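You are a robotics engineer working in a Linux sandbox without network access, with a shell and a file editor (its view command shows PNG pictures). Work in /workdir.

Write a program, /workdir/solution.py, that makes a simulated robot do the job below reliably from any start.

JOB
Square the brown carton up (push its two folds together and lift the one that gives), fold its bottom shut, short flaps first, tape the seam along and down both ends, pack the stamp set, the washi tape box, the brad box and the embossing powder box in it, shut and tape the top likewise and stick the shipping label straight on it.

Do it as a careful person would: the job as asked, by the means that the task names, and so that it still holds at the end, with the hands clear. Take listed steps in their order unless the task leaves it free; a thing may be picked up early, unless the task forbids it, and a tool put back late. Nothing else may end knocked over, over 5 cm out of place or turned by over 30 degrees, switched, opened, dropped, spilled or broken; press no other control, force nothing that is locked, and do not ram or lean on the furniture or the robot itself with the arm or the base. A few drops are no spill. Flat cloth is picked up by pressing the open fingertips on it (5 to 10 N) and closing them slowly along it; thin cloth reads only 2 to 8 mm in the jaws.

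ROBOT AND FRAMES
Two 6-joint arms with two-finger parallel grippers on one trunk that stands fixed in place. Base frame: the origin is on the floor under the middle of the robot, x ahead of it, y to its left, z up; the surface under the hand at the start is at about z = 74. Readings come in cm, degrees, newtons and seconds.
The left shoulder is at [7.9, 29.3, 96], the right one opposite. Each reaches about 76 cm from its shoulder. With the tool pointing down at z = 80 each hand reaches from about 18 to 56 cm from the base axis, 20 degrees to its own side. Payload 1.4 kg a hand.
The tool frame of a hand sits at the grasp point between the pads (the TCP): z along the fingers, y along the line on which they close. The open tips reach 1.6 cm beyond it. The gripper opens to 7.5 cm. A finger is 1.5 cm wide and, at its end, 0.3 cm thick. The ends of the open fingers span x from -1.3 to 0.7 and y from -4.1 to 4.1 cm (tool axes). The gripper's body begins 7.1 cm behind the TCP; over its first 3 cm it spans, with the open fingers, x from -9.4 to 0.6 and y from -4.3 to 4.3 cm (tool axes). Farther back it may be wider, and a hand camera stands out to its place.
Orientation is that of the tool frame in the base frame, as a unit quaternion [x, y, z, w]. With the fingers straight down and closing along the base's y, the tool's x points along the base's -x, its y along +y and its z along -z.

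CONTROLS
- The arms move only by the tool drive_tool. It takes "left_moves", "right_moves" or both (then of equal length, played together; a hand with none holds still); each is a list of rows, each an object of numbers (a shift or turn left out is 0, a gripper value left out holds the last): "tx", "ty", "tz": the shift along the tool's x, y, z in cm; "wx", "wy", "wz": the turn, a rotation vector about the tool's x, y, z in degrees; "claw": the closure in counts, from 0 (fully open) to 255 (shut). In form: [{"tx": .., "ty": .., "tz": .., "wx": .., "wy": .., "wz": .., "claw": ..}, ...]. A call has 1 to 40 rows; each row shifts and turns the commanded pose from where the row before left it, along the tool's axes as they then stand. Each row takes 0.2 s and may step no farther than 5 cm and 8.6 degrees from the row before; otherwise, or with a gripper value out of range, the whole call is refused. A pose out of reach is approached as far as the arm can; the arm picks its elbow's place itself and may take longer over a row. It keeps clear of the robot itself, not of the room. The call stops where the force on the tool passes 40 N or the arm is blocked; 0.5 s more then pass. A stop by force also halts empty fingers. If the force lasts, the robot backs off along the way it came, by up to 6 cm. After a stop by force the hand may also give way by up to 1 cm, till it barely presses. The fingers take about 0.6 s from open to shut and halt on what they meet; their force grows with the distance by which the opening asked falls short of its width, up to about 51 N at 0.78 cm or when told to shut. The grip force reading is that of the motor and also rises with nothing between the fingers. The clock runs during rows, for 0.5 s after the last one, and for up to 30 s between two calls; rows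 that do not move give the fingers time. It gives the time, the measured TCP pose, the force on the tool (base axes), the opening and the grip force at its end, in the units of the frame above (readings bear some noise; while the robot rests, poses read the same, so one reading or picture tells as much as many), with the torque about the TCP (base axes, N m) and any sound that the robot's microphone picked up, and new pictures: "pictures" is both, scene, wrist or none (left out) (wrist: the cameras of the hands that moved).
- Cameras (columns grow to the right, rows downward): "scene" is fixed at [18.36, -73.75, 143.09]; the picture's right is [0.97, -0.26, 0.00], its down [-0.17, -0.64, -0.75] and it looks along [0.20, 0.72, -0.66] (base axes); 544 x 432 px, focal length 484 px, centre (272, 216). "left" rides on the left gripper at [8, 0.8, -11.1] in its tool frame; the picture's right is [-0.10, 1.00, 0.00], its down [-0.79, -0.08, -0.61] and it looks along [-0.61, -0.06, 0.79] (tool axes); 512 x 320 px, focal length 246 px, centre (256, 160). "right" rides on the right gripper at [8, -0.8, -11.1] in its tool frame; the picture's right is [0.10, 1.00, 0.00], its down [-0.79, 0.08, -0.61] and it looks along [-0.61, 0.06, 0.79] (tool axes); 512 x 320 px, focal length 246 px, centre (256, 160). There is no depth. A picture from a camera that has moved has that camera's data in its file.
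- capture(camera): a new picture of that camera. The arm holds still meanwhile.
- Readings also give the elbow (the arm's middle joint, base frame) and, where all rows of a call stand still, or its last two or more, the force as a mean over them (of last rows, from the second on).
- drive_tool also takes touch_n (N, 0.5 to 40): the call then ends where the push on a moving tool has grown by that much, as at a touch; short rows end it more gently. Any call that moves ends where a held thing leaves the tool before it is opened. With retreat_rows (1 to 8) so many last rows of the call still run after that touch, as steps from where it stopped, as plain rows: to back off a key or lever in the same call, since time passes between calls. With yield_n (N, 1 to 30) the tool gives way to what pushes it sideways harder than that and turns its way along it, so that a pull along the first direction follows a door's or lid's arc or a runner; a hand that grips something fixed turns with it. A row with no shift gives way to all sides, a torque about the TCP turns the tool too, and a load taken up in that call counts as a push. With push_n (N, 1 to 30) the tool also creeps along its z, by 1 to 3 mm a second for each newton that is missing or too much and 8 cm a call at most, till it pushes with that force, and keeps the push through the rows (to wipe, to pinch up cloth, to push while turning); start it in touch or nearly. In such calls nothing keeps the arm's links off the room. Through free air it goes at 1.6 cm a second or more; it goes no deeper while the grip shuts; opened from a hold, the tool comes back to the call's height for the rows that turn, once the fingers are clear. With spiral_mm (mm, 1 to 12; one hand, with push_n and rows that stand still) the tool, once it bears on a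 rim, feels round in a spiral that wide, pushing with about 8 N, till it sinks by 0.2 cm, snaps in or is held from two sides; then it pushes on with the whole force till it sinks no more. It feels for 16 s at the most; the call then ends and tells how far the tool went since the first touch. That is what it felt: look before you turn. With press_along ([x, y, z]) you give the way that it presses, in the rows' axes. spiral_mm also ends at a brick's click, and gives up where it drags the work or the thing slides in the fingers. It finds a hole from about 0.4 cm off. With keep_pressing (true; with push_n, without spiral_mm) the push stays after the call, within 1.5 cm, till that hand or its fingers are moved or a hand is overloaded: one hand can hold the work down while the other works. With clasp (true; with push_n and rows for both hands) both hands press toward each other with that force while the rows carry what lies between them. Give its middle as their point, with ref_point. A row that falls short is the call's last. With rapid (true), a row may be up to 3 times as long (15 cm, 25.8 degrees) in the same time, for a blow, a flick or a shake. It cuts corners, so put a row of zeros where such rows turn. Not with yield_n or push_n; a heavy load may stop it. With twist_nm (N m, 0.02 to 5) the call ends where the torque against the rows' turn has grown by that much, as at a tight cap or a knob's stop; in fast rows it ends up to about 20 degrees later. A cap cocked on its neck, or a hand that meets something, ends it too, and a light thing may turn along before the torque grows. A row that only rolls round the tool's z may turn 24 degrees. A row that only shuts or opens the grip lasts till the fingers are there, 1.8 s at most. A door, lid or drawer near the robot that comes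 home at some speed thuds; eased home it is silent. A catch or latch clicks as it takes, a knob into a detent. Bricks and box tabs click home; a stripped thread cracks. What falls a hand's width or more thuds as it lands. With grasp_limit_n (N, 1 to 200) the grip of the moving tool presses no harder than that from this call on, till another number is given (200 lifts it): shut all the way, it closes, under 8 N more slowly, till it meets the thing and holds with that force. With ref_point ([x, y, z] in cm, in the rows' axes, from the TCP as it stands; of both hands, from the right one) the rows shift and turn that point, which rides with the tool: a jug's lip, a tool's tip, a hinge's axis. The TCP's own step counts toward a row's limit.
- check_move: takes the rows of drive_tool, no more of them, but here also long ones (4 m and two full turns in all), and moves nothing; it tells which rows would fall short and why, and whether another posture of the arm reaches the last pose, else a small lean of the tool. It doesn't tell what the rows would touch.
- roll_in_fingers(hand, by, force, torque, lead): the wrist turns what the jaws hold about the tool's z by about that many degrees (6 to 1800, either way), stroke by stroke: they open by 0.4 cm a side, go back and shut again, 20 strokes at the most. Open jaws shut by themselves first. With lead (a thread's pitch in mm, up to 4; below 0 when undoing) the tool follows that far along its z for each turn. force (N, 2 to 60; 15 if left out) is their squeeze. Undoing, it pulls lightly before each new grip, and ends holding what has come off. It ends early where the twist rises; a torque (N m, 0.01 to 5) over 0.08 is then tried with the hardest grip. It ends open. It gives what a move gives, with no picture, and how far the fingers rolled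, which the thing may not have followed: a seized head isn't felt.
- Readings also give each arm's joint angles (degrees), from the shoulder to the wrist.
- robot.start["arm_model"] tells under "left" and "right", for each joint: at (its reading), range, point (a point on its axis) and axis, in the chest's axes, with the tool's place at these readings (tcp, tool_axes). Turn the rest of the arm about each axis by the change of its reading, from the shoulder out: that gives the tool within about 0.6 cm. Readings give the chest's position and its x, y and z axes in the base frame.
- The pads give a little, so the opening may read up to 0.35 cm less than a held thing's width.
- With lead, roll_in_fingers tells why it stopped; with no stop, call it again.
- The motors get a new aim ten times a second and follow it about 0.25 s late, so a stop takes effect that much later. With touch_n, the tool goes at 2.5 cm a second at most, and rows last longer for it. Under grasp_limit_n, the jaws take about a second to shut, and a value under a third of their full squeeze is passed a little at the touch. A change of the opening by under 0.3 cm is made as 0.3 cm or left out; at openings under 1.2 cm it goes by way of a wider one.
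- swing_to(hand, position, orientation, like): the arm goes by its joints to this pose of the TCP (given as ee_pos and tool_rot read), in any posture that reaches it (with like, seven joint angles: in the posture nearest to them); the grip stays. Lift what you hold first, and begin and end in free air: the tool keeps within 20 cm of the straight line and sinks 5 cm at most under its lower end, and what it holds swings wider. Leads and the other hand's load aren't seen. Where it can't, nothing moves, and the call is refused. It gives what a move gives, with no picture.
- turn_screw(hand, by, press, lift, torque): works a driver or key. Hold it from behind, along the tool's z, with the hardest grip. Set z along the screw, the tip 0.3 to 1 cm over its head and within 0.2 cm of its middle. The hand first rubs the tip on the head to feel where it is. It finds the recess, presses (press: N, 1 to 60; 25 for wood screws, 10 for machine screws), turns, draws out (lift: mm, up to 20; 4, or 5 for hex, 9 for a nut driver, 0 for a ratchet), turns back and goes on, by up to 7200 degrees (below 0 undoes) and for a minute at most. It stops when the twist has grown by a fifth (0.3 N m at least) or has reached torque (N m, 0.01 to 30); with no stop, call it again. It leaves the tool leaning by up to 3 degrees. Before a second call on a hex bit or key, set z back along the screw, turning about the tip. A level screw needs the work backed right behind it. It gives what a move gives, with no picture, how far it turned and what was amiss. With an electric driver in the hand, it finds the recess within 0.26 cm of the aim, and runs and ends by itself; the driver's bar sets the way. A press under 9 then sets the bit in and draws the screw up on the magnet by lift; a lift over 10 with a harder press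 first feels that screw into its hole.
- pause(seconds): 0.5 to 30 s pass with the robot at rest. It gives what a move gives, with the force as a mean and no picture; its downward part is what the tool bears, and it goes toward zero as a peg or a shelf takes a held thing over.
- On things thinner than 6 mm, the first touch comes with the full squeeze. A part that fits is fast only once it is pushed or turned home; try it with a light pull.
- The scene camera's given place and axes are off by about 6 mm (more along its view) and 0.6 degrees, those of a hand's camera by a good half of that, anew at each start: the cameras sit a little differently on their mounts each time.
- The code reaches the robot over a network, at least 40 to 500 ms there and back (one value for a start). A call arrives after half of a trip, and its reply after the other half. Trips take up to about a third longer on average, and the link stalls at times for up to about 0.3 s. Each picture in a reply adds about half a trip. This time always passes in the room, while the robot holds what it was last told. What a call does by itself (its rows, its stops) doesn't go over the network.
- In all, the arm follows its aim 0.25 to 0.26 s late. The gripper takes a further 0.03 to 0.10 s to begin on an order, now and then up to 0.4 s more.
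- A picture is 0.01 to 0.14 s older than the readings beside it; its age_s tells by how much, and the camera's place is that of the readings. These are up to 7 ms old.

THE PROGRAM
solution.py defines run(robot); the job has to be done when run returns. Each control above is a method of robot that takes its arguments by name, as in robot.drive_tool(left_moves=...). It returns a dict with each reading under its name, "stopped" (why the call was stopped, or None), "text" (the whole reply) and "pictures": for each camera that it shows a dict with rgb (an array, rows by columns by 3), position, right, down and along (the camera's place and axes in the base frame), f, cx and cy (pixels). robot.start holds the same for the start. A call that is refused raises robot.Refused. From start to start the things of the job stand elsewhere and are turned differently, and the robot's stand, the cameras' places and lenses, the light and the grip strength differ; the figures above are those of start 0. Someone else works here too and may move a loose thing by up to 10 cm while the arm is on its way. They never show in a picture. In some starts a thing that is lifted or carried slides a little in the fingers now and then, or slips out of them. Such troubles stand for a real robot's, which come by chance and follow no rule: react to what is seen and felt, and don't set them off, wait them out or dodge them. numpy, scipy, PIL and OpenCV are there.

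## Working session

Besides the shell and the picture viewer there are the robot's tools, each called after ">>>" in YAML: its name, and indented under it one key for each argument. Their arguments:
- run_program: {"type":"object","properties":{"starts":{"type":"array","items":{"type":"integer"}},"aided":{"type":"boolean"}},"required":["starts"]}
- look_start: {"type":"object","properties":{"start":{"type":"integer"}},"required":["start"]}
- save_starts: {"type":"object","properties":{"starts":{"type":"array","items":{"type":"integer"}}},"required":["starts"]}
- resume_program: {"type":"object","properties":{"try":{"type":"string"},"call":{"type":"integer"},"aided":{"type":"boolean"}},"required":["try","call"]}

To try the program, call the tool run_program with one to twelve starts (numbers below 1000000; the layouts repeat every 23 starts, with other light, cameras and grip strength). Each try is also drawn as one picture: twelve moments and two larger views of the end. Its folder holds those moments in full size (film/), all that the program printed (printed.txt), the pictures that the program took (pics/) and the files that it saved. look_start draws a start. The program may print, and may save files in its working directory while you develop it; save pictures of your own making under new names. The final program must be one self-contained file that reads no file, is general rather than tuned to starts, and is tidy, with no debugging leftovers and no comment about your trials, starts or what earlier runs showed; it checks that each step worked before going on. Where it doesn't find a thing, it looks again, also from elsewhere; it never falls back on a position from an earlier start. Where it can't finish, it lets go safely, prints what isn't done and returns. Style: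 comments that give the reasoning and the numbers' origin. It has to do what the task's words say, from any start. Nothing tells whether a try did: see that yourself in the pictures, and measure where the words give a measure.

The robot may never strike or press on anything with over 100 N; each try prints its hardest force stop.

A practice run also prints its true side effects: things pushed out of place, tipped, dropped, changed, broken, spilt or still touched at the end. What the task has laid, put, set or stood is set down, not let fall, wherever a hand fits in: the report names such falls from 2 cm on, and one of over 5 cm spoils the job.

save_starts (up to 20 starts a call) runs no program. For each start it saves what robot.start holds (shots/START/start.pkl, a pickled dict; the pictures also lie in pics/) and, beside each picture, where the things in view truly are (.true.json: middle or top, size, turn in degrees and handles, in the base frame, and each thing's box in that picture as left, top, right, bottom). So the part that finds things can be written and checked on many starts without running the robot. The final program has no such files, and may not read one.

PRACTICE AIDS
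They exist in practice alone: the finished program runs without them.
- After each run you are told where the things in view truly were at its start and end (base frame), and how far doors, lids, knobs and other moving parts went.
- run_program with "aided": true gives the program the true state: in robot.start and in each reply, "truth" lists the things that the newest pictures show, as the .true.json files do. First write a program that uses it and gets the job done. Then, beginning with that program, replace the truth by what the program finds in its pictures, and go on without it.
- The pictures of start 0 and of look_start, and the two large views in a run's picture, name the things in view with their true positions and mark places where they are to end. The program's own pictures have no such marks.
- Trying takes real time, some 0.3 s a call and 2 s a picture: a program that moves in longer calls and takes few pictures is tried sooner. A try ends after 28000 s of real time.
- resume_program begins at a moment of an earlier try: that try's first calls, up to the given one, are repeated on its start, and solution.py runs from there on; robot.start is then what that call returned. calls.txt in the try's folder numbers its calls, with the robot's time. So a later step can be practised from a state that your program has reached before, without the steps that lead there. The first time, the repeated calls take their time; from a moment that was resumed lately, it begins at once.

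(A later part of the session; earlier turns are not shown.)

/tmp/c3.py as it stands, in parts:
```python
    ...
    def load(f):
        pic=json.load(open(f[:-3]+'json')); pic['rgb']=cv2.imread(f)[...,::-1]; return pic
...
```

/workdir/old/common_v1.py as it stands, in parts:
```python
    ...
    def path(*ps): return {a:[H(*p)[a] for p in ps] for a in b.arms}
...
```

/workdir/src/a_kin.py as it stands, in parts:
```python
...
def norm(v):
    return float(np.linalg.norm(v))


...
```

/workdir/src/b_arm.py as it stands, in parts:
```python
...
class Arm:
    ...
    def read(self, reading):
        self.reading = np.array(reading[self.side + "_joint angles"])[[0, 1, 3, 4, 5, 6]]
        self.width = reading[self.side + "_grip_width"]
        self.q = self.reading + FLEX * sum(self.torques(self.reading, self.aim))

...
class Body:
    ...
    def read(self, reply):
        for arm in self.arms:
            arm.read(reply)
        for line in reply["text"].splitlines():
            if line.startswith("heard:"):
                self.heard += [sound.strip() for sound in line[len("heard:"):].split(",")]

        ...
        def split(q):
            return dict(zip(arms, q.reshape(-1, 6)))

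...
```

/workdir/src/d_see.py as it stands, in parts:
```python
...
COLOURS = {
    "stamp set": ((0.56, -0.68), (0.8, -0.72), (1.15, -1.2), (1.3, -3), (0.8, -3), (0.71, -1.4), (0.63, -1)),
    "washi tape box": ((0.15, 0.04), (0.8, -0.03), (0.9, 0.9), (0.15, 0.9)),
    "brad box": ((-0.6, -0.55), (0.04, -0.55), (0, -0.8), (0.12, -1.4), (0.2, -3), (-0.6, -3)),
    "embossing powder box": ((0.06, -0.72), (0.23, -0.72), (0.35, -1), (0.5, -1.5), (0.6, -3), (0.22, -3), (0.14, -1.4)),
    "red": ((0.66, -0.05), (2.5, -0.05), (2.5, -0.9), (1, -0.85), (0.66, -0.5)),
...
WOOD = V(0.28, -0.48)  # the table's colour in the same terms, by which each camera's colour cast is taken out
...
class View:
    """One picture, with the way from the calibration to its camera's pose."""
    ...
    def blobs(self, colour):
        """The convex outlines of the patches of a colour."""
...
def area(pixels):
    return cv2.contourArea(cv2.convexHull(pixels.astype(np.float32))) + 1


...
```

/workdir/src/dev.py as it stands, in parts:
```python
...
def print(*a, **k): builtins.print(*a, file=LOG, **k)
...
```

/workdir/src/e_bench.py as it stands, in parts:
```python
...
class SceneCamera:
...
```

```bash
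cd /workdir && cmp solution.py bak/final_141.py && echo same; for s in 75 76 77 78 79 80 81 82 83 84 85 86; do echo "== $s: $(tail -1 runs/141_start$s/printed.txt | cut -c1-80)"; done; cat tools/fp.py; cat src/g_tape.py
```

```text
same
== 75: The carton is packed, taped and labelled.
== 76: The carton is packed, taped and labelled.
== 77: The carton is packed, taped and labelled.
== 78: Not done: tape the bottom; take the top in hand; stand it top up; spread the top
== 79: The carton is packed, taped and labelled.
== 80: The carton is packed, taped and labelled.
== 81: The carton is packed, taped and labelled.
== 82: The carton is packed, taped and labelled.
== 83: The carton is packed, taped and labelled.
== 84: The carton is packed, taped and labelled.
== 85: The carton is packed, taped and labelled.
== 86: The carton is packed, taped and labelled.
# fp.py run:start cols scale a-b[:lrs] ...  (pictures from pics/ by number)
import sys,glob,cv2,numpy as np,os
r=sys.argv[1].split(':'); d=f'/workdir/runs/{int(r[0]):03d}_start{r[1]}/pics/'
F=sorted(glob.glob(d+'*.png'),key=lambda f:int(os.path.basename(f).split('_')[0]))
if len(sys.argv)==2: print(' '.join(os.path.basename(f).replace('_','')[:-4].replace('cene','').replace('eft','').replace('ight','') for f in F)); sys.exit()
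cols=int(sys.argv[2]); s=float(sys.argv[3]); ims=[]
for a in sys.argv[4:]:
    n,*c=a.split(':'); lo,hi=(n.split('-')*2)[:2]
    for f in F:
        k,cam=os.path.basename(f)[:-4].split('_')[:2]
        if int(lo)<=int(k)<=int(hi) and (not c or cam[0] in c[0]):
            i=cv2.imread(f); i=cv2.resize(i,None,fx=s,fy=s,interpolation=cv2.INTER_CUBIC if s>1 else cv2.INTER_AREA).copy()
            cv2.putText(i,'%s %s'%(k,cam),(3,12),0,.42,(0,255,255),1); ims.append(i)
h=max(i.shape[0] for i in ims); w=max(i.shape[1] for i in ims); M=np.zeros(((len(ims)+cols-1)//cols*h,cols*w,3),'u1')
for k,i in enumerate(ims): r,c=divmod(k,cols); M[r*h:r*h+i.shape[0],c*w:c*w+i.shape[1]]=i
cv2.imwrite('/workdir/v/a.png',M)


# ---------------------------------------------------------------------- taping

# The gun's handle is taken with the camera over the roll: only so can the wrist turn it nose down.
GRIP, HOLD, HANDLE_WIDTH = V(-5.8, -1.7, -0.4), Ry(-20) @ np.diag([1.0, -1.0, -1.0]), 2.1
GUN_WEIGHT, GUN_MIDDLE = 4.5, V(2.5, 0, 0)
GUN_BALLS = np.array([(*p, 2.8) for p in ring(ROLL, 2.3)[::3]] + [(x, -1.8, 0, 1.7) for x in range(-14, -2, 3)]
                     + [(*p, z, 1.3) for p in (ROLLER[:2], (12.5, -2.8), (10.5, -3.5)) for z in (-1.6, 0, 1.6)])
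NOSE_DOWN = frame(-X, -Z)  # the gun's axes in the carton's
# The roller's way: y, z over the rim, the gun's lean, and the push along y and downward. The roller's radius
# is 1.2. On the far wall the gun has to lean by over 50 degrees, or its blade meets the rim and cuts.
WALL, TOP, TAIL, NEAR_LEAN, FAR_LEAN = END + 1.2, CARD + 1.5, 5.6, 20, -55
OWN_TAIL = 3.2  # lower down the roller may be on the other strip's tail, and a snap there means no gap
FIRST_HALF = [(-7, 15), (-3.5, 5)]
SECOND_HALF = [(0, -5), (3, -15), (6, -33), (9.5, FAR_LEAN)]
CUT = [(WALL + 1.5, -5.3, -45), (WALL + 4, -4, -33), (WALL + 3, 5, -22)]
STICK, PRESS = 6, 15  # N: tape takes from about 4 on; the left hand keeps the carton from sliding away under that
BAND = np.linspace(V(10.3, -2, 0.1), V(13.1, -5.9, 0.1), 8)  # the middle of the tape between the roll and the roller
TAPE_WIDTH = 4.8


class TapeWork(CartonWork):
    def __init__(self, robot):
        super().__init__(robot)
        self.gun_home = self.gun_rest = None
        self.hold = HOLD  # the tool's axes in the gun's frame
        self.steer = 0.0  # how far beside the seam the roller is sent, so that it runs on it
        self.strips, self.strip_laid = 0, False

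    def gun_point(self, point, p, G, push=O):
        """The aim that brings this point of the held gun to p, with the gun's axes G."""
        return Aim(p, G @ self.hold, (point - GRIP) @ self.hold, push)

    def held_gun(self):
        """Its load and its shape in the tool's axes."""
        return (GUN_WEIGHT, (GUN_MIDDLE - GRIP) @ self.hold), np.c_[(GUN_BALLS[:, :3] - GRIP) @ self.hold, GUN_BALLS[:, 3]]

    def bear_gun(self):
        self.right.load, self.right.cargo = self.held_gun()

    # ------------------------------------------------------- the gun on the table

    def slide_aim(self, place, way):
        back, pitch = way
        p, G = self.gun.on_table(place)
        return Aim(p + G @ V(-back, *GRIP[1:]), G @ Ry(-pitch) @ DOWN, O)

    def plan_slide(self, start, goal):
        def rate(way):
            aims = [self.slide_aim(place, way) for place in (start, goal)]
            return self.rate(self.right, aims + [backed(aim, 10) for aim in aims], self.obstacles(self.gun)[1:], (), 5)

        return best(itertools.product((7.5, 10, 12.5), (0, 15, -10, 30)), rate, 3)

    def slide_gun(self, goal):
        arm, start = self.right, self.gun.place()
        way, rating = self.plan_slide(start, goal)
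        if rating < -0.5:
            raise Trouble("the tape gun is out of reach")
        self.seize(arm, self.gun, lambda place: self.slide_aim(place, way), 5.5, HANDLE_WIDTH)
        self.move({arm: [self.slide_aim(start + share * (goal - start), way) for share in (0.33, 0.67, 1)]}, 1, 3)
        self.settle(arm, within=0.6)
        self.gun.p, self.gun.R = self.gun.on_table(goal)
        self.let_go(arm, 5)
        self.watch(self.gun, arm)

    def lift_aims(self, place, tip):
        """The gun would sag in the jaws if lifted flat, so it is first tipped up on the rim of its roll.

        The rim is drawn back meanwhile, or the roll would swing over by its own width and push the carton.
        """
        p, G = self.gun.on_table(place)
        rim = ROLL + V(0, 4.9, -2.8)
        aims = [self.gun_point(rim, p + G @ (rim - 6.5 * sin(angle) * Y), G @ Rx(-angle)) for angle in (0, tip)]
        return aims + [aims[1].moved(9 * Z)]

    def plan_lift(self, place):
        def rate(tip):
            aims = self.lift_aims(place, tip)
            boxes = self.obstacles(self.gun)[1:]
            with as_if_holding(self.right, self.held_gun()[0], NOTHING):
                rating = self.rate(self.right, aims[1:], boxes, (), 5)
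            return min(rating, self.rate(self.right, [aims[0], backed(aims[0], 10)], boxes, (), 5)) * min(1, tip / 60)**2

        return best((60, 52, 45), rate, 2.6)  # tipped by more than 64 degrees, it would not fall back flat if it slipped

    def stage_gun(self):
        """Slide it aside, out of the carton's way, and turn it till the wrist can take it."""
        self.watch(self.gun, self.right)
        start = self.gun.place()
        if self.gun_home is None:
            self.gun_home = start
        roll = self.gun.on_table(self.gun_home)[0] + Rz(self.gun_home[2]) @ ROLL
        boxes, model = self.obstacles(self.gun)[1:] + STAND, make_things()["tape gun"]

        def rate(place):
            model.p, model.R = model.on_table(place)
            balls = np.c_[model.p + GUN_BALLS[:, :3] @ model.R.T, GUN_BALLS[:, 3]]
            stretch = norm((model.p - shoulder(-1))[:2]) - 48  # farther out the arm sags by over 6 cm under the gun
            rating = min(self.plan_lift(place)[1] - max(stretch, 0) / 5, 1 + clearance(balls, boxes))
            return min(rating, self.plan_slide(start, place)[1], self.plan_slide(self.gun_home, place)[1]) \
                if rating > 0 else rating

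        # The table is only known to reach as far as the handle lay, 6 cm beyond the roll's middle.
        options = sorted(itertools.product(range(0, -17, -4), (-6, -3, 0, 3), range(10, 71, 5)),
                         key=lambda o: -o[0] / 2 + 2 * o[1] + o[2] / 5)
        places = [V(*(roll + V(dx, dy, 0) - Rz(self.gun_home[2] + a) @ ROLL)[:2], self.gun_home[2] + a)
                  for dx, dy, a in options if roll[0] + dx > self.near_edge + 3]
        goal, rating = best(places, rate, 2.6)
        self.note("stage", start, goal, rating)
        if rating < 0:
            raise Trouble("no place from which to take the tape gun")
        self.slide_gun(goal)

    def restore_gun(self):
        for _ in range(3):
            self.watch(self.gun, self.right)
            off = self.gun.place() - self.gun_home
            if norm(off[:2]) < 2 and abs(wrap(off[2])) < 10:
                return
            self.slide_gun(self.gun.place() - V(*off[:2], wrap(off[2])))
        raise Trouble("the tape gun is not back in its place")

    def take_gun(self):
        arm = self.right
        self.watch(self.gun, arm)
        if self.plan_lift(self.gun.place())[1] < 0.5:
            self.stage_gun()
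        tip = self.plan_lift(self.gun.place())[0]
        self.seize(arm, self.gun, lambda place: self.lift_aims(place, tip)[0], 5.5, HANDLE_WIDTH)
        _, tipped, up = self.lift_aims(self.gun.place(), tip)
        self.move({arm: tipped}, swing=4)
        self.bear_gun()
        self.gun_rest, self.gun.p, self.put_back, arm.release = self.gun.place(), None, self.lay_gun_down, None
        self.move({arm: [up.moved(FROM_ABOVE), up]}, step=0.9)

    def lay_gun_down(self):
        arm = self.right
        flat, tipped, up = self.lift_aims(self.gun_rest, self.plan_lift(self.gun_rest)[0])
        if arm.width > HANDLE_WIDTH / 2:
            self.go({arm: up}, pace=0.7)
            self.move({arm: tipped}, step=1)
            arm.load = None
            self.move({arm: flat}, swing=4)
        self.gun.p, self.gun.R = self.gun.on_table(self.gun_rest)
        self.hold = HOLD
        self.let_go(arm, 5.5)

    # -------------------------------------------------------- the gun in the hand

    def measure_gun(self, views):
        """The gun turns in the jaws at times, and the roller has to keep within 1.4 cm of the seam.

        The band of tape is found in the same pictures as the carton, so the camera's own error cancels.
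        """
        p, R = self.right.pose()
        across, angles = np.arange(-3.9, 4, 0.2), np.arange(-25, 25, 0.25)
        inside = np.abs(across) < TAPE_WIDTH / 2
        points = p + np.array([(BAND[:, None] + across[:, None] * Z - GRIP) @ (R @ HOLD.T @ Ry(a)).T for a in angles])
        scores = sum(view.shows("tape", points).mean(1) @ np.where(inside, 1, -1.5) for view in views) / inside.sum()
        if scores.max() < 0.4:
            raise Trouble("cannot see how the tape gun sits in the hand")
        angle = angles[scores > 0.85 * scores.max()].mean()
        self.hold = Ry(-angle) @ HOLD
        self.bear_gun()
        self.note("gun", angle, scores.max(), len(views))
        if abs(angle) > 12:
            raise Trouble("the tape gun has turned in the jaws")

    def gun_aim(self, carton, y, z, lean, along=0.0, down=0.0):
        G = carton.R
        return self.gun_point(ROLLER, carton.p + G @ V(0, y, HEIGHT / 2 + z), G @ Rx(lean) @ NOSE_DOWN, G @ V(0, along, -down))

    @staticmethod
    def press_aim(carton, way, up=0.0, force=0.0):
        """The left fingertips on the top, at x and y, the hand swung, laid over and rolled so far."""
        x, y, swing, lean, roll = way
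        return Aim(carton.p + carton.R @ V(x, y, HEIGHT / 2 + CARD + up),
                   carton.R @ Rz(-swing) @ Rx(-lean) @ Rz(-roll) @ DOWN,
                   V(0.6, 0, 1.6) if roll > 45 else V(-0.3, 0.3, 1.6), -force * Z)

    def plan_taping(self, carton):
        """The left hand first holds both flaps ahead of the gun, then the far one beside the gun's way."""
        shut = carton.folded(0, 90, 90)
        boxes, left, right = self.obstacles(self.carton, self.gun), self.left, self.right
        top = [(y, TOP, lean, 1, STICK) for y, lean in FIRST_HALF[-1:] + SECOND_HALF[1::2]]
        keys = [(-WALL - 2.5, -TAIL, NEAR_LEAN), (-WALL, -TAIL, NEAR_LEAN, STICK), *top, (WALL, -2, FAR_LEAN, -STICK),
                (WALL, -TAIL, FAR_LEAN, -STICK), *CUT[1:]]
        near, far = ([self.gun_aim(shut, *key) for key in part] for part in (keys[:3], keys[2:]))
        with as_if_holding(right, *self.held_gun()):
            ratings = [self.rate(right, near + far[1:], boxes, (), HANDLE_WIDTH)]
            if ratings[0] < -0.5:
                return None, ratings[0]

            def rate(way, guns, width, force):
                aims = [self.press_aim(shut, way, *key) for key in ((0,), (0, force), (6.5 if width else 3,))]
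                rating = self.rate(left, aims, boxes, shut.boxes(), width)
                widths = {left: width / 2, right: HANDLE_WIDTH}
                return min(rating, *(2 * self.apart({left: aims[1], right: gun}, widths) - 1 for gun in guns)) \
                    if rating > 0 else rating

            ahead = best([(0, 6, 0, lean, 90) for lean in (40, 48, 32, 56)], lambda way: rate(way, near, 7, PRESS), 2.5)
            # Held nearer to its corner, the carton would swing round under the roller's push on the far wall.
            beside = best([(5.6, y, swing, lean, roll) for y in (6, 4) for lean in (77, 68, 55) for roll in (90, 15)
                           for swing in (40, 50, 60, 30, 20)], lambda way: rate(way, far, 0, PRESS), 2)
        return (ahead[0], beside[0]), min(*ratings, ahead[1], 2 * beside[1])

    def roll(self, *keys, step=0.5):
        """Move the roller through these keys; gives the y and z that it has got to."""
        carton, aside = self.carton, (-0.7, 0, 0, 0.7)[self.strips % 4]  # a third and fourth strip try beside the first
        aims = [self.gun_aim(carton, *key) for key in keys]
        self.move({self.right: [aim.moved((self.steer + aside) * carton.R[:, 0], aim.push) for aim in aims]}, step=step, swing=3)
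        x, y, z = carton.R.T @ (self.right.point() - carton.p) - HEIGHT / 2 * Z
        self.steer = np.clip(self.steer - 0.6 * (x - aside), -1, 1)
        self.note("roll", keys[-1], V(x, y, z))
        return y, z

    def roll_along(self, keys, y, z):
        """Along the top, from the height that the roller has been found at, so that it presses as much as told."""
        for goal, lean in keys:
            if goal > y:
                y, z = self.roll((goal, min(z, TOP + 0.5), lean, 1, STICK))
                if y < goal - 2 or z < 0.3 and y < 8:
                    raise Trouble("the roller does not run along the top")
        return z

    def roll_up(self):
        """Up the near wall. The arm is soft, so the wall is felt for and the roller pressed down only past the rim."""
        wall = self.roll((-WALL, -TAIL, NEAR_LEAN), (-WALL, -TAIL, NEAR_LEAN, 4))[0]
        if abs(wall + WALL) > 2.5:
            raise Trouble("the roller missed the carton's end")
        for force in STICK + V(0, 2):
            self.roll((wall, -TAIL, NEAR_LEAN, force), (wall, -OWN_TAIL, NEAR_LEAN, force, -1))
            if "rip" in self.heard:
                break
        else:
            raise Trouble("the tape does not take")
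        self.heard = []
        self.roll((wall, -1, NEAR_LEAN, force, -1), (wall, -0.5, NEAR_LEAN, 4, -1))
        y = wall
        for height in np.arange(0.2, 4, 0.6):
            y, z = self.roll((max(wall, y - 1.2), height, NEAR_LEAN, 3, -0.5))
            if y > wall + 2.4 and z > 0.8:  # its axle is a whole radius past the rim
                return self.roll_along(FIRST_HALF, *self.roll((y, TOP, NEAR_LEAN, 0.5, STICK)))
        raise Trouble("the roller does not get over the rim")

    def roll_down(self, top):
        """Over the far rim till the roller drops, and only well below it hard against the wall, or it would jump back up."""
        top = self.roll_along(SECOND_HALF[:-1], -END, top)
        wall, z = self.roll((SECOND_HALF[-1][0], top, FAR_LEAN, 1, STICK))
        for ahead in np.arange(10, 15, 0.7):
            if z < top - 0.9:
                break
            wall, z = self.roll((ahead, top, FAR_LEAN, 0.5, 3), step=0.3)
        else:
            raise Trouble("the roller does not find the far rim")
        before = len(self.heard)
        for down in np.arange(2.5, 7, 0.6):
            wall, z = self.roll((wall, min(z, top - down), FAR_LEAN, -1.5, 0.5), step=0.3)
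            if z < top - 2.6:
                break
        else:
            raise Trouble("the roller does not get down the far end")
        self.roll((wall, min(z, -1.5), FAR_LEAN, -STICK, 1), (wall, min(z, -OWN_TAIL), FAR_LEAN, -STICK, 1), step=0.3)
        whole = "snap" not in self.heard and "rip" in self.heard[before:] and self.heard.count("rip") >= 8
        self.note("heard", self.heard)
        self.roll((wall, -TAIL, FAR_LEAN, -STICK, 1), step=0.3)
        return whole

    def lay_strip(self):
        """Up the near end, along the seam, down the far end. Tape rips as it comes off the roll, and snaps at a gap."""
        left, right = self.arms
        waiting = [self.gun_aim(self.carton, -WALL - gap, z, NEAR_LEAN) for z in (1, -2, -5) for gap in (6, 4.5)]
        self.go({right: best(waiting, lambda aim: self.rate(right, [aim], self.obstacles(), (), HANDLE_WIDTH), 2.5)[0]}, pace=0.7)
        points = np.vstack([self.carton.corners()[::3], np.tile(right.point(), (12, 1))])
        views = sum((self.peer(left, points, 30, 46, unit(self.carton.R @ V(0, -slant, -1)), 0.2) for slant in (0.2, 0.7)), [])
        self.measure_gun(self.watch_carton(left, views=views))
        carton = self.carton
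        ways, rating = self.plan_taping(carton)
        if rating < -0.5:
            raise Trouble("no room for the tape gun")
        ahead, beside = ways

        def press(way, *keys):
            self.move({left: [self.press_aim(carton, way, *key) for key in keys]}, step=0.8)
            self.note("press", carton.R.T @ (left.point() - left.aim.p))

        def hold(way, width, *keys):
            """A stretched arm gives so far that the robot takes it for blocked; then less force has to do."""
            for force in (PRESS, 10, 8, 6.5):
                with contextlib.suppress(Stopped):
                    press(way, *keys, (0, force))
                    if left.point()[2] > left.aim.p[2] + 1.8:
                        raise Trouble("the long flaps do not lie down")
                    return self.grip({left: width})
                keys = ()
            raise Trouble("the left hand cannot hold the carton down")

        self.go({left: self.press_aim(carton, ahead, 8)}, {left: 7})
        self.check_carton()
        self.watched, self.doubts = [], [carton.folded(0, 54, 54), carton.folded(0, 90, 90)]
        hold(ahead, 3.5, (6.5,), (3, 3), (0, 9))
        carton.flaps[0, ::2], self.heard, self.steer = 90, [], 0
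        self.strips += 1
        self.move({right: [self.gun_aim(carton, -WALL - gap, -TAIL, NEAR_LEAN) for gap in (4, 2.5)]})
        self.settle(right)
        top = self.roll_up()
        press(ahead, (0,), (4,))
        self.go({left: self.press_aim(carton, beside, 3)}, {left: 0})
        hold(beside, 0, (0,))
        whole = self.roll_down(top)
        try:
            self.roll(*CUT)
        finally:
            self.strip_laid = whole and "snap" in self.heard
        press(beside, (0,), (3,))
        self.park(left)
        if not self.strip_laid:
            raise Trouble("the tape did not stick all the way")

    def bare_spots(self, views, path, normal):
        """How many points of a line on the carton are no redder than the card beside it in any picture that has them.

        Seen at a slant, the tape still raises red against green by 7 %; bare card differs by 2 %.
        """
        carton, most = self.carton, np.full(len(path), np.nan)
        for view in views:
            points = carton.p + (path[:, None] + np.outer((-4.2, -3.6, -1.2, -0.6, 0.6, 1.2, 3.6, 4.2), X)) @ carton.R.T
            pixels = view.project(points)
            if unit(view.eye[0] - points.mean((0, 1))) @ carton.R @ normal > 0.3:
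                red = np.log(cv2.GaussianBlur(view.rgb, (0, 0), 0.8)[view.index(pixels)] + 4.0) @ V(1, -1, 0)
                redder = red[:, 2:6].mean(1) - np.maximum(red[:, :2].mean(1), red[:, 6:].mean(1))
                most = np.fmax(most, np.where(view.sees(pixels).all(1), redder, np.nan))
        self.note("bare", normal, 100 * most)
        return (most < 0.04).sum()

    def check_tape(self):
        """Look at the seam and at both ends."""
        carton = self.carton
        ends = {arm: V(0, arm.sign * END, HEIGHT / 2) - np.outer((1, 2, 3, 4), Z) for arm in self.arms}
        views = sum((self.peer(arm, carton.p + ends[arm] @ carton.R.T, 22, 44, unit(carton.R @ V(0, -arm.sign, -1)), 0.3)
                     for arm in self.arms), [])
        views += self.watch_carton(*self.arms)
        bare = self.bare_spots(views, V(0, 0, HEIGHT / 2 + CARD) + np.outer(np.arange(-9, 10), Y), Z)
        if bare + sum(self.bare_spots(views, ends[arm], arm.sign * Y) for arm in self.arms) > 1:
            self.strip_laid = False
            raise Trouble("there is a gap in the tape")

    def tape(self):
        if not self.strip_laid:
            self.bring(lambda carton: self.plan_taping(carton)[1], (35, 28, 42, 20), V(43, -18))
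            self.take_gun()
            self.lay_strip()
            self.lay_gun_down()
        self.check_tape()
        self.strips, self.strip_laid = 0, False
```

View /workdir/runs/141_start78/film.png

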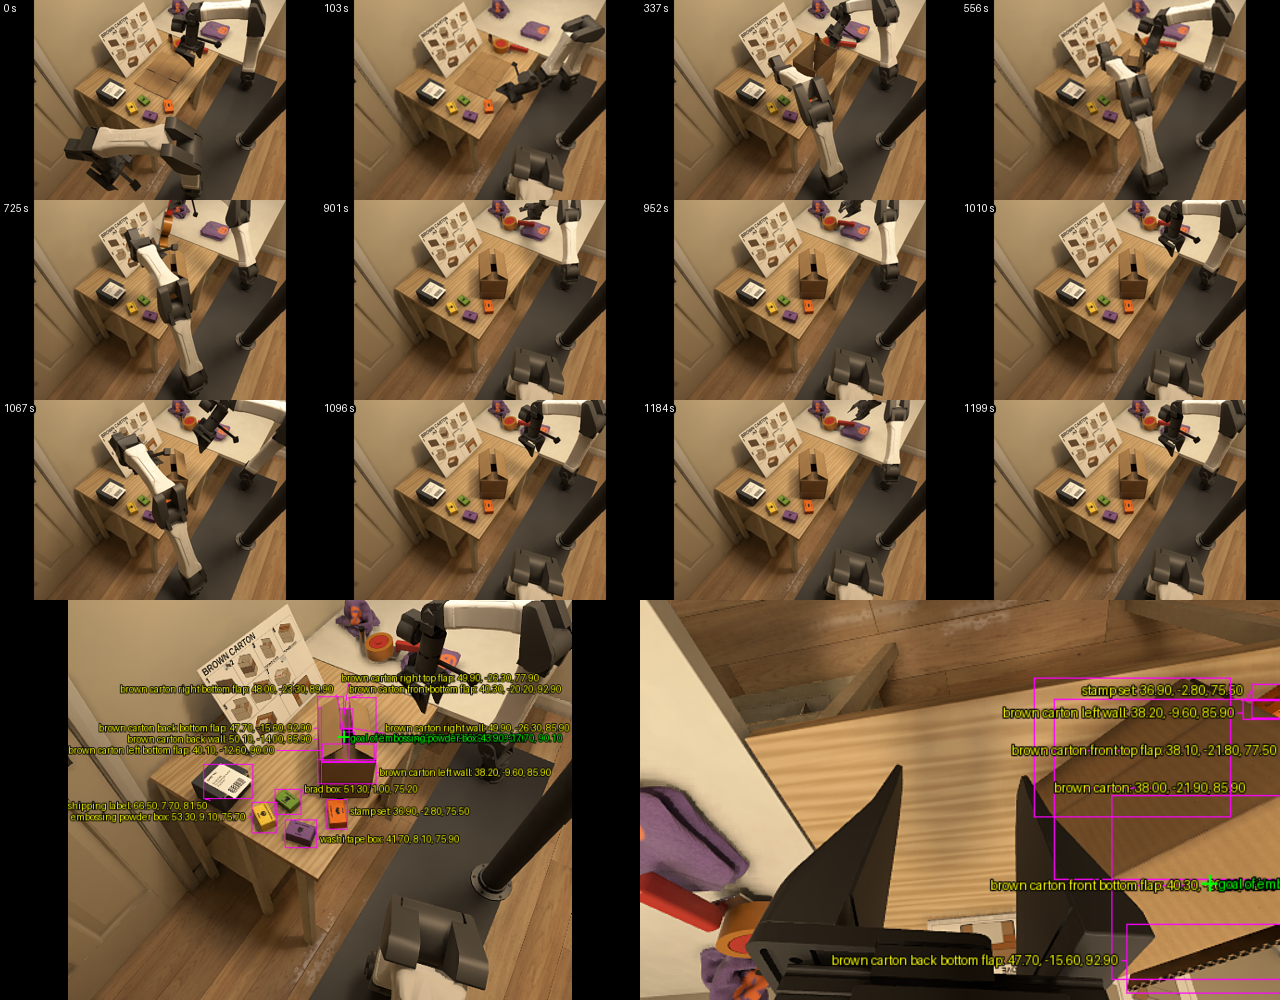

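```bash
cd /workdir && cat tools/inside.py | head -40; ls runs/141_start77 runs/141_start77/film; python - <<'EOF'
import glob,cv2,os,numpy as np
ims=[]
for s in [75,76,77,79,80,81,82,83,84,85,86]:
    d=f'/workdir/runs/141_start{s}/pics/'
    F=sorted(glob.glob(d+'*_right.png'),key=lambda f:int(os.path.basename(f).split('_')[0]))
    i=cv2.imread(F[-1]); cv2.putText(i,'%d %s'%(s,os.path.basename(F[-1])),(3,14),0,.5,(0,255,255),1); ims.append(i)
ims.append(0*ims[0])
cv2.imwrite('/workdir/v/a.png',np.vstack([np.hstack(ims[k:k+3]) for k in range(0,12,3)]))
EOF
```

```text
import sys,glob,pickle,numpy as np
for a in sys.argv[1:]:
    r=a.split(':'); d=glob.glob(f'/workdir/runs/{int(r[0]):03d}_start{r[1]}')[0]
    L=pickle.load(open(d+'/log.pkl','rb')); marks={l.split('MARK')[1].split()[0]:int(l.split('MARK')[1].split()[1]) for l in open(d+'/log.txt') if 'MARK' in l}
    if 'closed' not in marks: continue
    print(a,marks['embos'],marks['closed'])
    last=None
    for e in L:
        if not marks['embos']-3<=e['n']<=marks.get('shut2',9999): continue
        T={t['name']:t for t in e['truth'] or []}
        if not all('brown carton %s wall'%s in T for s in ('left','right')): continue
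        l,rr=[np.array(T['brown carton %s wall'%s]['centre']) for s in ('left','right')]; y=(l-rr)*np.sign((l-rr)[1]); y/=np.linalg.norm(y); m=(l+rr)/2; x=np.cross(y,[0,0,1])
        s=''
        for n,t in T.items():
            for k in ('washi','embos','stamp','brad'):
                if k in n: p=np.array(t['centre'])-m; s+=' %s(%.1f,%.1f,%.1f)'%(k,p@x,p@y,p[2])
        s=' '.join(sorted(s.split()))
        if s and s!=last and 'washi' in s: print('  ',e['n'],s); last=s
runs/141_start77:
calls.txt
film
film.png
pics
printed.txt
solution.py

runs/141_start77/film:
00_0s.png
01_259s.png
02_644s.png
03_977s.png
04_1147s.png
05_1372s.png
06_1603s.png
07_1720s.png
08_1879s.png
09_1925s.png
10_1970s.png
11_2073s.png
```

View /workdir/v/a.png

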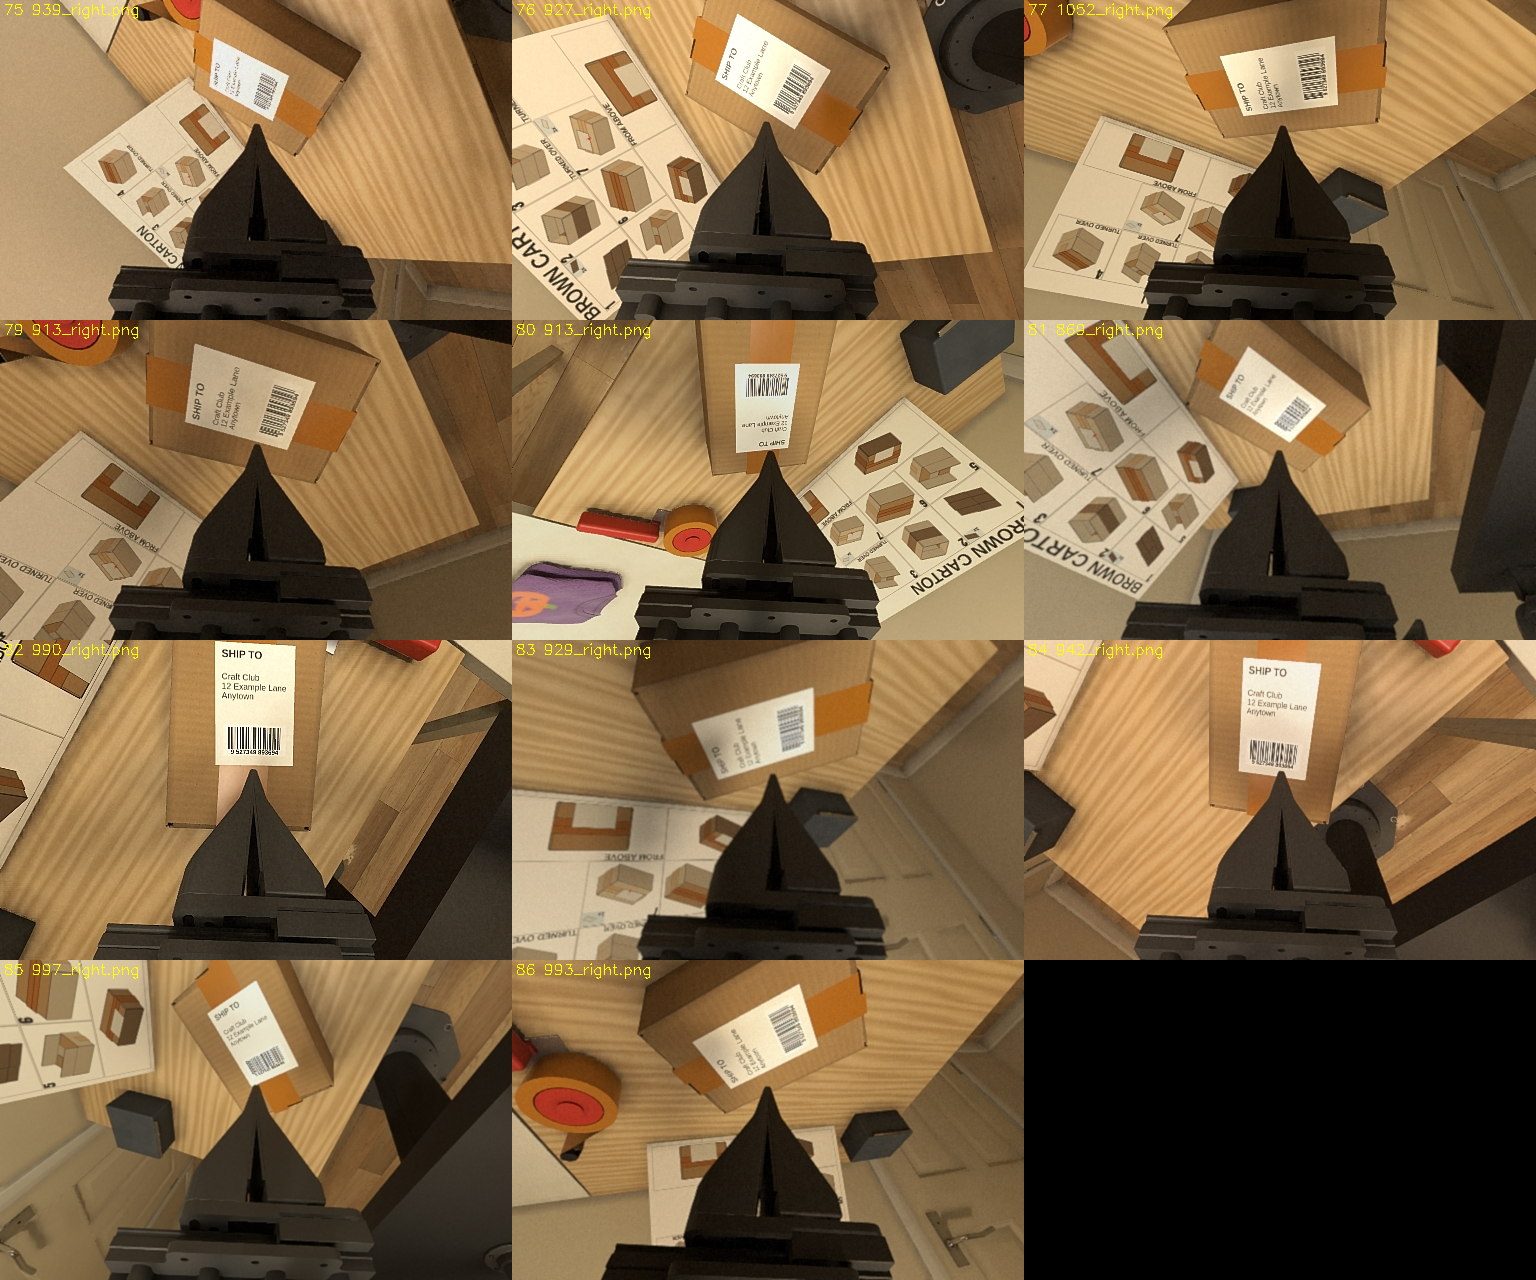

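```bash
cd /workdir && cat > /tmp/v1.py <<'EOF'
# last picture per run in which all four box colours lie close together; and the end film frame
import sys,glob,cv2,json,os,numpy as np
exec(''.join(open(f).read() for f in sorted(glob.glob('/workdir/src/[a-e]_*.py'))))
run=sys.argv[1]; ims=[]
for s in sys.argv[2:]:
    d=f'/workdir/runs/{run}_start{s}/pics/'
    F=sorted(glob.glob(d+'*t.png'),key=lambda f:int(os.path.basename(f).split('_')[0]))
    got=None
    for f in F[::-1]:
        pic=json.load(open(f[:-3]+'json')); pic['rgb']=cv2.imread(f)[...,::-1]
        o=SceneCamera(); o.tints=[WOOD]*3001; v=View(pic,o,[])
        B=[v.blobs(c) for c in list(COLOURS)[:4]]
        if all(B):
            e=max(B[3],key=area).mean(0)
            if all(any(area(b)>150 and norm(b.mean(0)-e)<110 for b in bs) for bs in B): got=f,e; break
    if not got: print(s,'none'); ims.append(np.zeros((240,300,3),'u1')); continue
    u,w=got[1].astype(int); i=np.pad(cv2.imread(got[0]),((120,120),(150,150),(0,0)))[w:w+240,u:u+300].copy()
    cv2.putText(i,'%s %s'%(s,os.path.basename(got[0])),(3,14),0,.5,(0,255,255),1); ims.append(i)
while len(ims)%4: ims.append(0*ims[0])
cv2.imwrite('/workdir/v/b.png',np.vstack([np.hstack(ims[k:k+4]) for k in range(0,len(ims),4)]))
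EOF
export OMP_NUM_THREADS=1 OPENBLAS_NUM_THREADS=1; python /tmp/v1.py 141 75 76 77 79 80 81 82 83 84 85 86; python tools/fp.py 141:78 | tr ' ' '\n' | tail -130 | tr '\n' ' '; echo; grep -n "left the tool" runs/141_start78/calls.txt | cut -c1-300; sed -n 340,420p runs/141_start78/calls.txt | cut -c1-140
```

```text
094r 095s 097s 098l 099r 122l 125r 126s 130s 131l 132r 143l 145r 146s 150s 151l 152r 163l 165r 166s 169s 170l 171r 182l 184r 185s 188s 189l 190r 237l 239r 240s 242s 243l 244r 252l 254r 255s 258s 259l 260r 299l 301r 302s 306s 307l 308r 319l 321r 322s 325r 326s 328r 340l 342l 343s 354l 356r 357s 360r 361s 363r 381l 383r 384s 387r 388s 391r 392s 395r 396s 400l 402r 403s 406r 407s 410r 411s 413s 415s 418r 419s 423l 425r 426s 429r 430s 433r 434s 438l 440r 441s 444r 445s 448r 449s 451s 453s 457l 459r 460s 463r 464s 467r 468s 472l 474r 475s 478r 479s 482r 483s 485s 487s 490r 491s 495l 497r 498s 501r 502s 505r 506s 510l 512r 513s 516r 517s 520r 521s 
340 828.2 s drive_tool
341 828.6 s capture
342 831.6 s drive_tool
343 832.0 s capture
344 832.5 s capture
345 844.4 s drive_tool
346 847.3 s drive_tool
347 847.7 s capture
348 848.3 s capture
349 849.9 s drive_tool
350 852.9 s drive_tool
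351 853.3 s capture
352 853.8 s capture
353 855.4 s drive_tool
354 857.7 s drive_tool
355 858.0 s capture
356 858.6 s capture
357 864.1 s drive_tool
358 867.6 s drive_tool
359 874.5 s drive_tool
360 874.9 s capture
361 877.3 s drive_tool
362 877.7 s capture
363 878.2 s capture
364 888.4 s drive_tool
365 893.6 s drive_tool
366 894.1 s capture
367 894.6 s capture
368 896.2 s drive_tool
369 898.1 s drive_tool
370 898.5 s capture
371 899.1 s capture
372 900.8 s drive_tool
373 901.3 s capture
374 906.7 s drive_tool
375 907.2 s capture
376 909.0 s drive_tool
377 913.1 s drive_tool
378 913.5 s capture
379 914.1 s capture
380 920.2 s drive_tool
381 924.0 s drive_tool
382 931.0 s drive_tool
383 931.4 s capture
384 934.0 s drive_tool
385 934.5 s capture
386 935.0 s capture
387 945.6 s drive_tool
388 950.9 s drive_tool
389 951.2 s capture
390 951.8 s capture
391 953.4 s drive_tool
392 955.1 s drive_tool
393 955.5 s capture
394 956.1 s capture
395 961.7 s drive_tool
396 966.0 s drive_tool
397 973.6 s drive_tool
398 973.9 s capture
399 977.0 s drive_tool
400 977.3 s capture
401 977.9 s capture
402 988.7 s drive_tool
403 993.4 s drive_tool
404 993.8 s capture
405 994.4 s capture
406 996.0 s drive_tool
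407 1001.2 s drive_tool
408 1001.6 s capture
409 1002.2 s capture
410 1004.0 s drive_tool
411 1004.5 s capture
412 1009.2 s drive_tool
413 1009.7 s capture
414 1015.6 s drive_tool
415 1016.9 s drive_tool
416 1023.8 s drive_tool
417 1024.3 s capture
418 1027.2 s drive_tool
419 1027.5 s capture
420 1028.1 s capture
```

View /workdir/v/b.png

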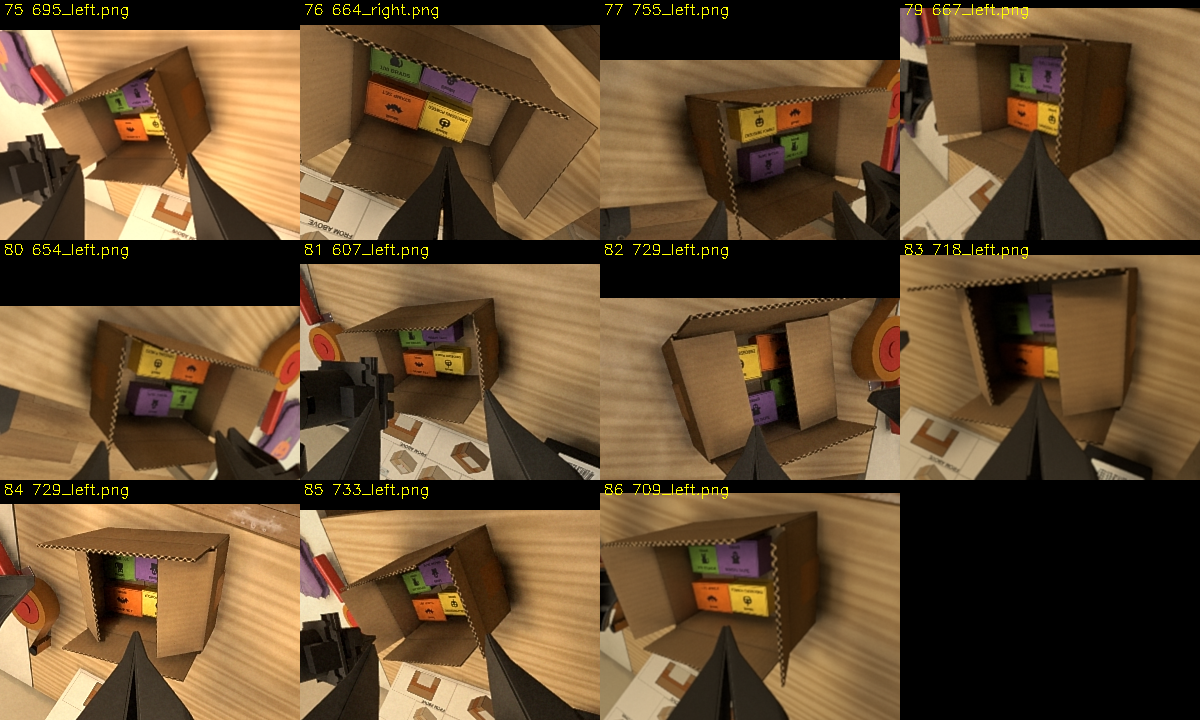

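```bash
cd /workdir && python tools/fp.py 141:78 4 0.75 325-343 354-363; sed -n 286,330p runs/141_start78/calls.txt | tr '\n' ';'
```

```text
286 679.1 s drive_tool;287 682.3 s drive_tool;288 682.6 s capture;289 683.2 s capture;290 689.5 s drive_tool;291 689.9 s capture;292 691.8 s drive_tool;293 692.9 s drive_tool;294 693.9 s drive_tool;295 695.4 s drive_tool;296 696.6 s drive_tool;297 698.0 s drive_tool;298 702.0 s drive_tool;299 705.9 s drive_tool;300 713.4 s drive_tool;301 721.5 s drive_tool;302 721.8 s capture;303 723.5 s drive_tool;304 724.0 s capture;305 724.6 s capture;306 729.0 s drive_tool;307 736.1 s drive_tool;308 738.8 s drive_tool;309 743.0 s drive_tool;310 744.3 s drive_tool;311 745.8 s drive_tool;312 751.2 s drive_tool;313 759.1 s drive_tool;314 766.7 s drive_tool;315 767.1 s capture;316 769.7 s drive_tool;317 770.0 s capture;318 770.7 s capture;319 781.2 s drive_tool;320 784.0 s drive_tool;321 784.4 s capture;322 785.0 s capture;323 790.5 s drive_tool;324 790.9 s capture;325 792.8 s drive_tool;326 793.8 s drive_tool;327 795.3 s drive_tool;328 796.4 s drive_tool;329 797.5 s drive_tool;330 798.9 s drive_tool;
```

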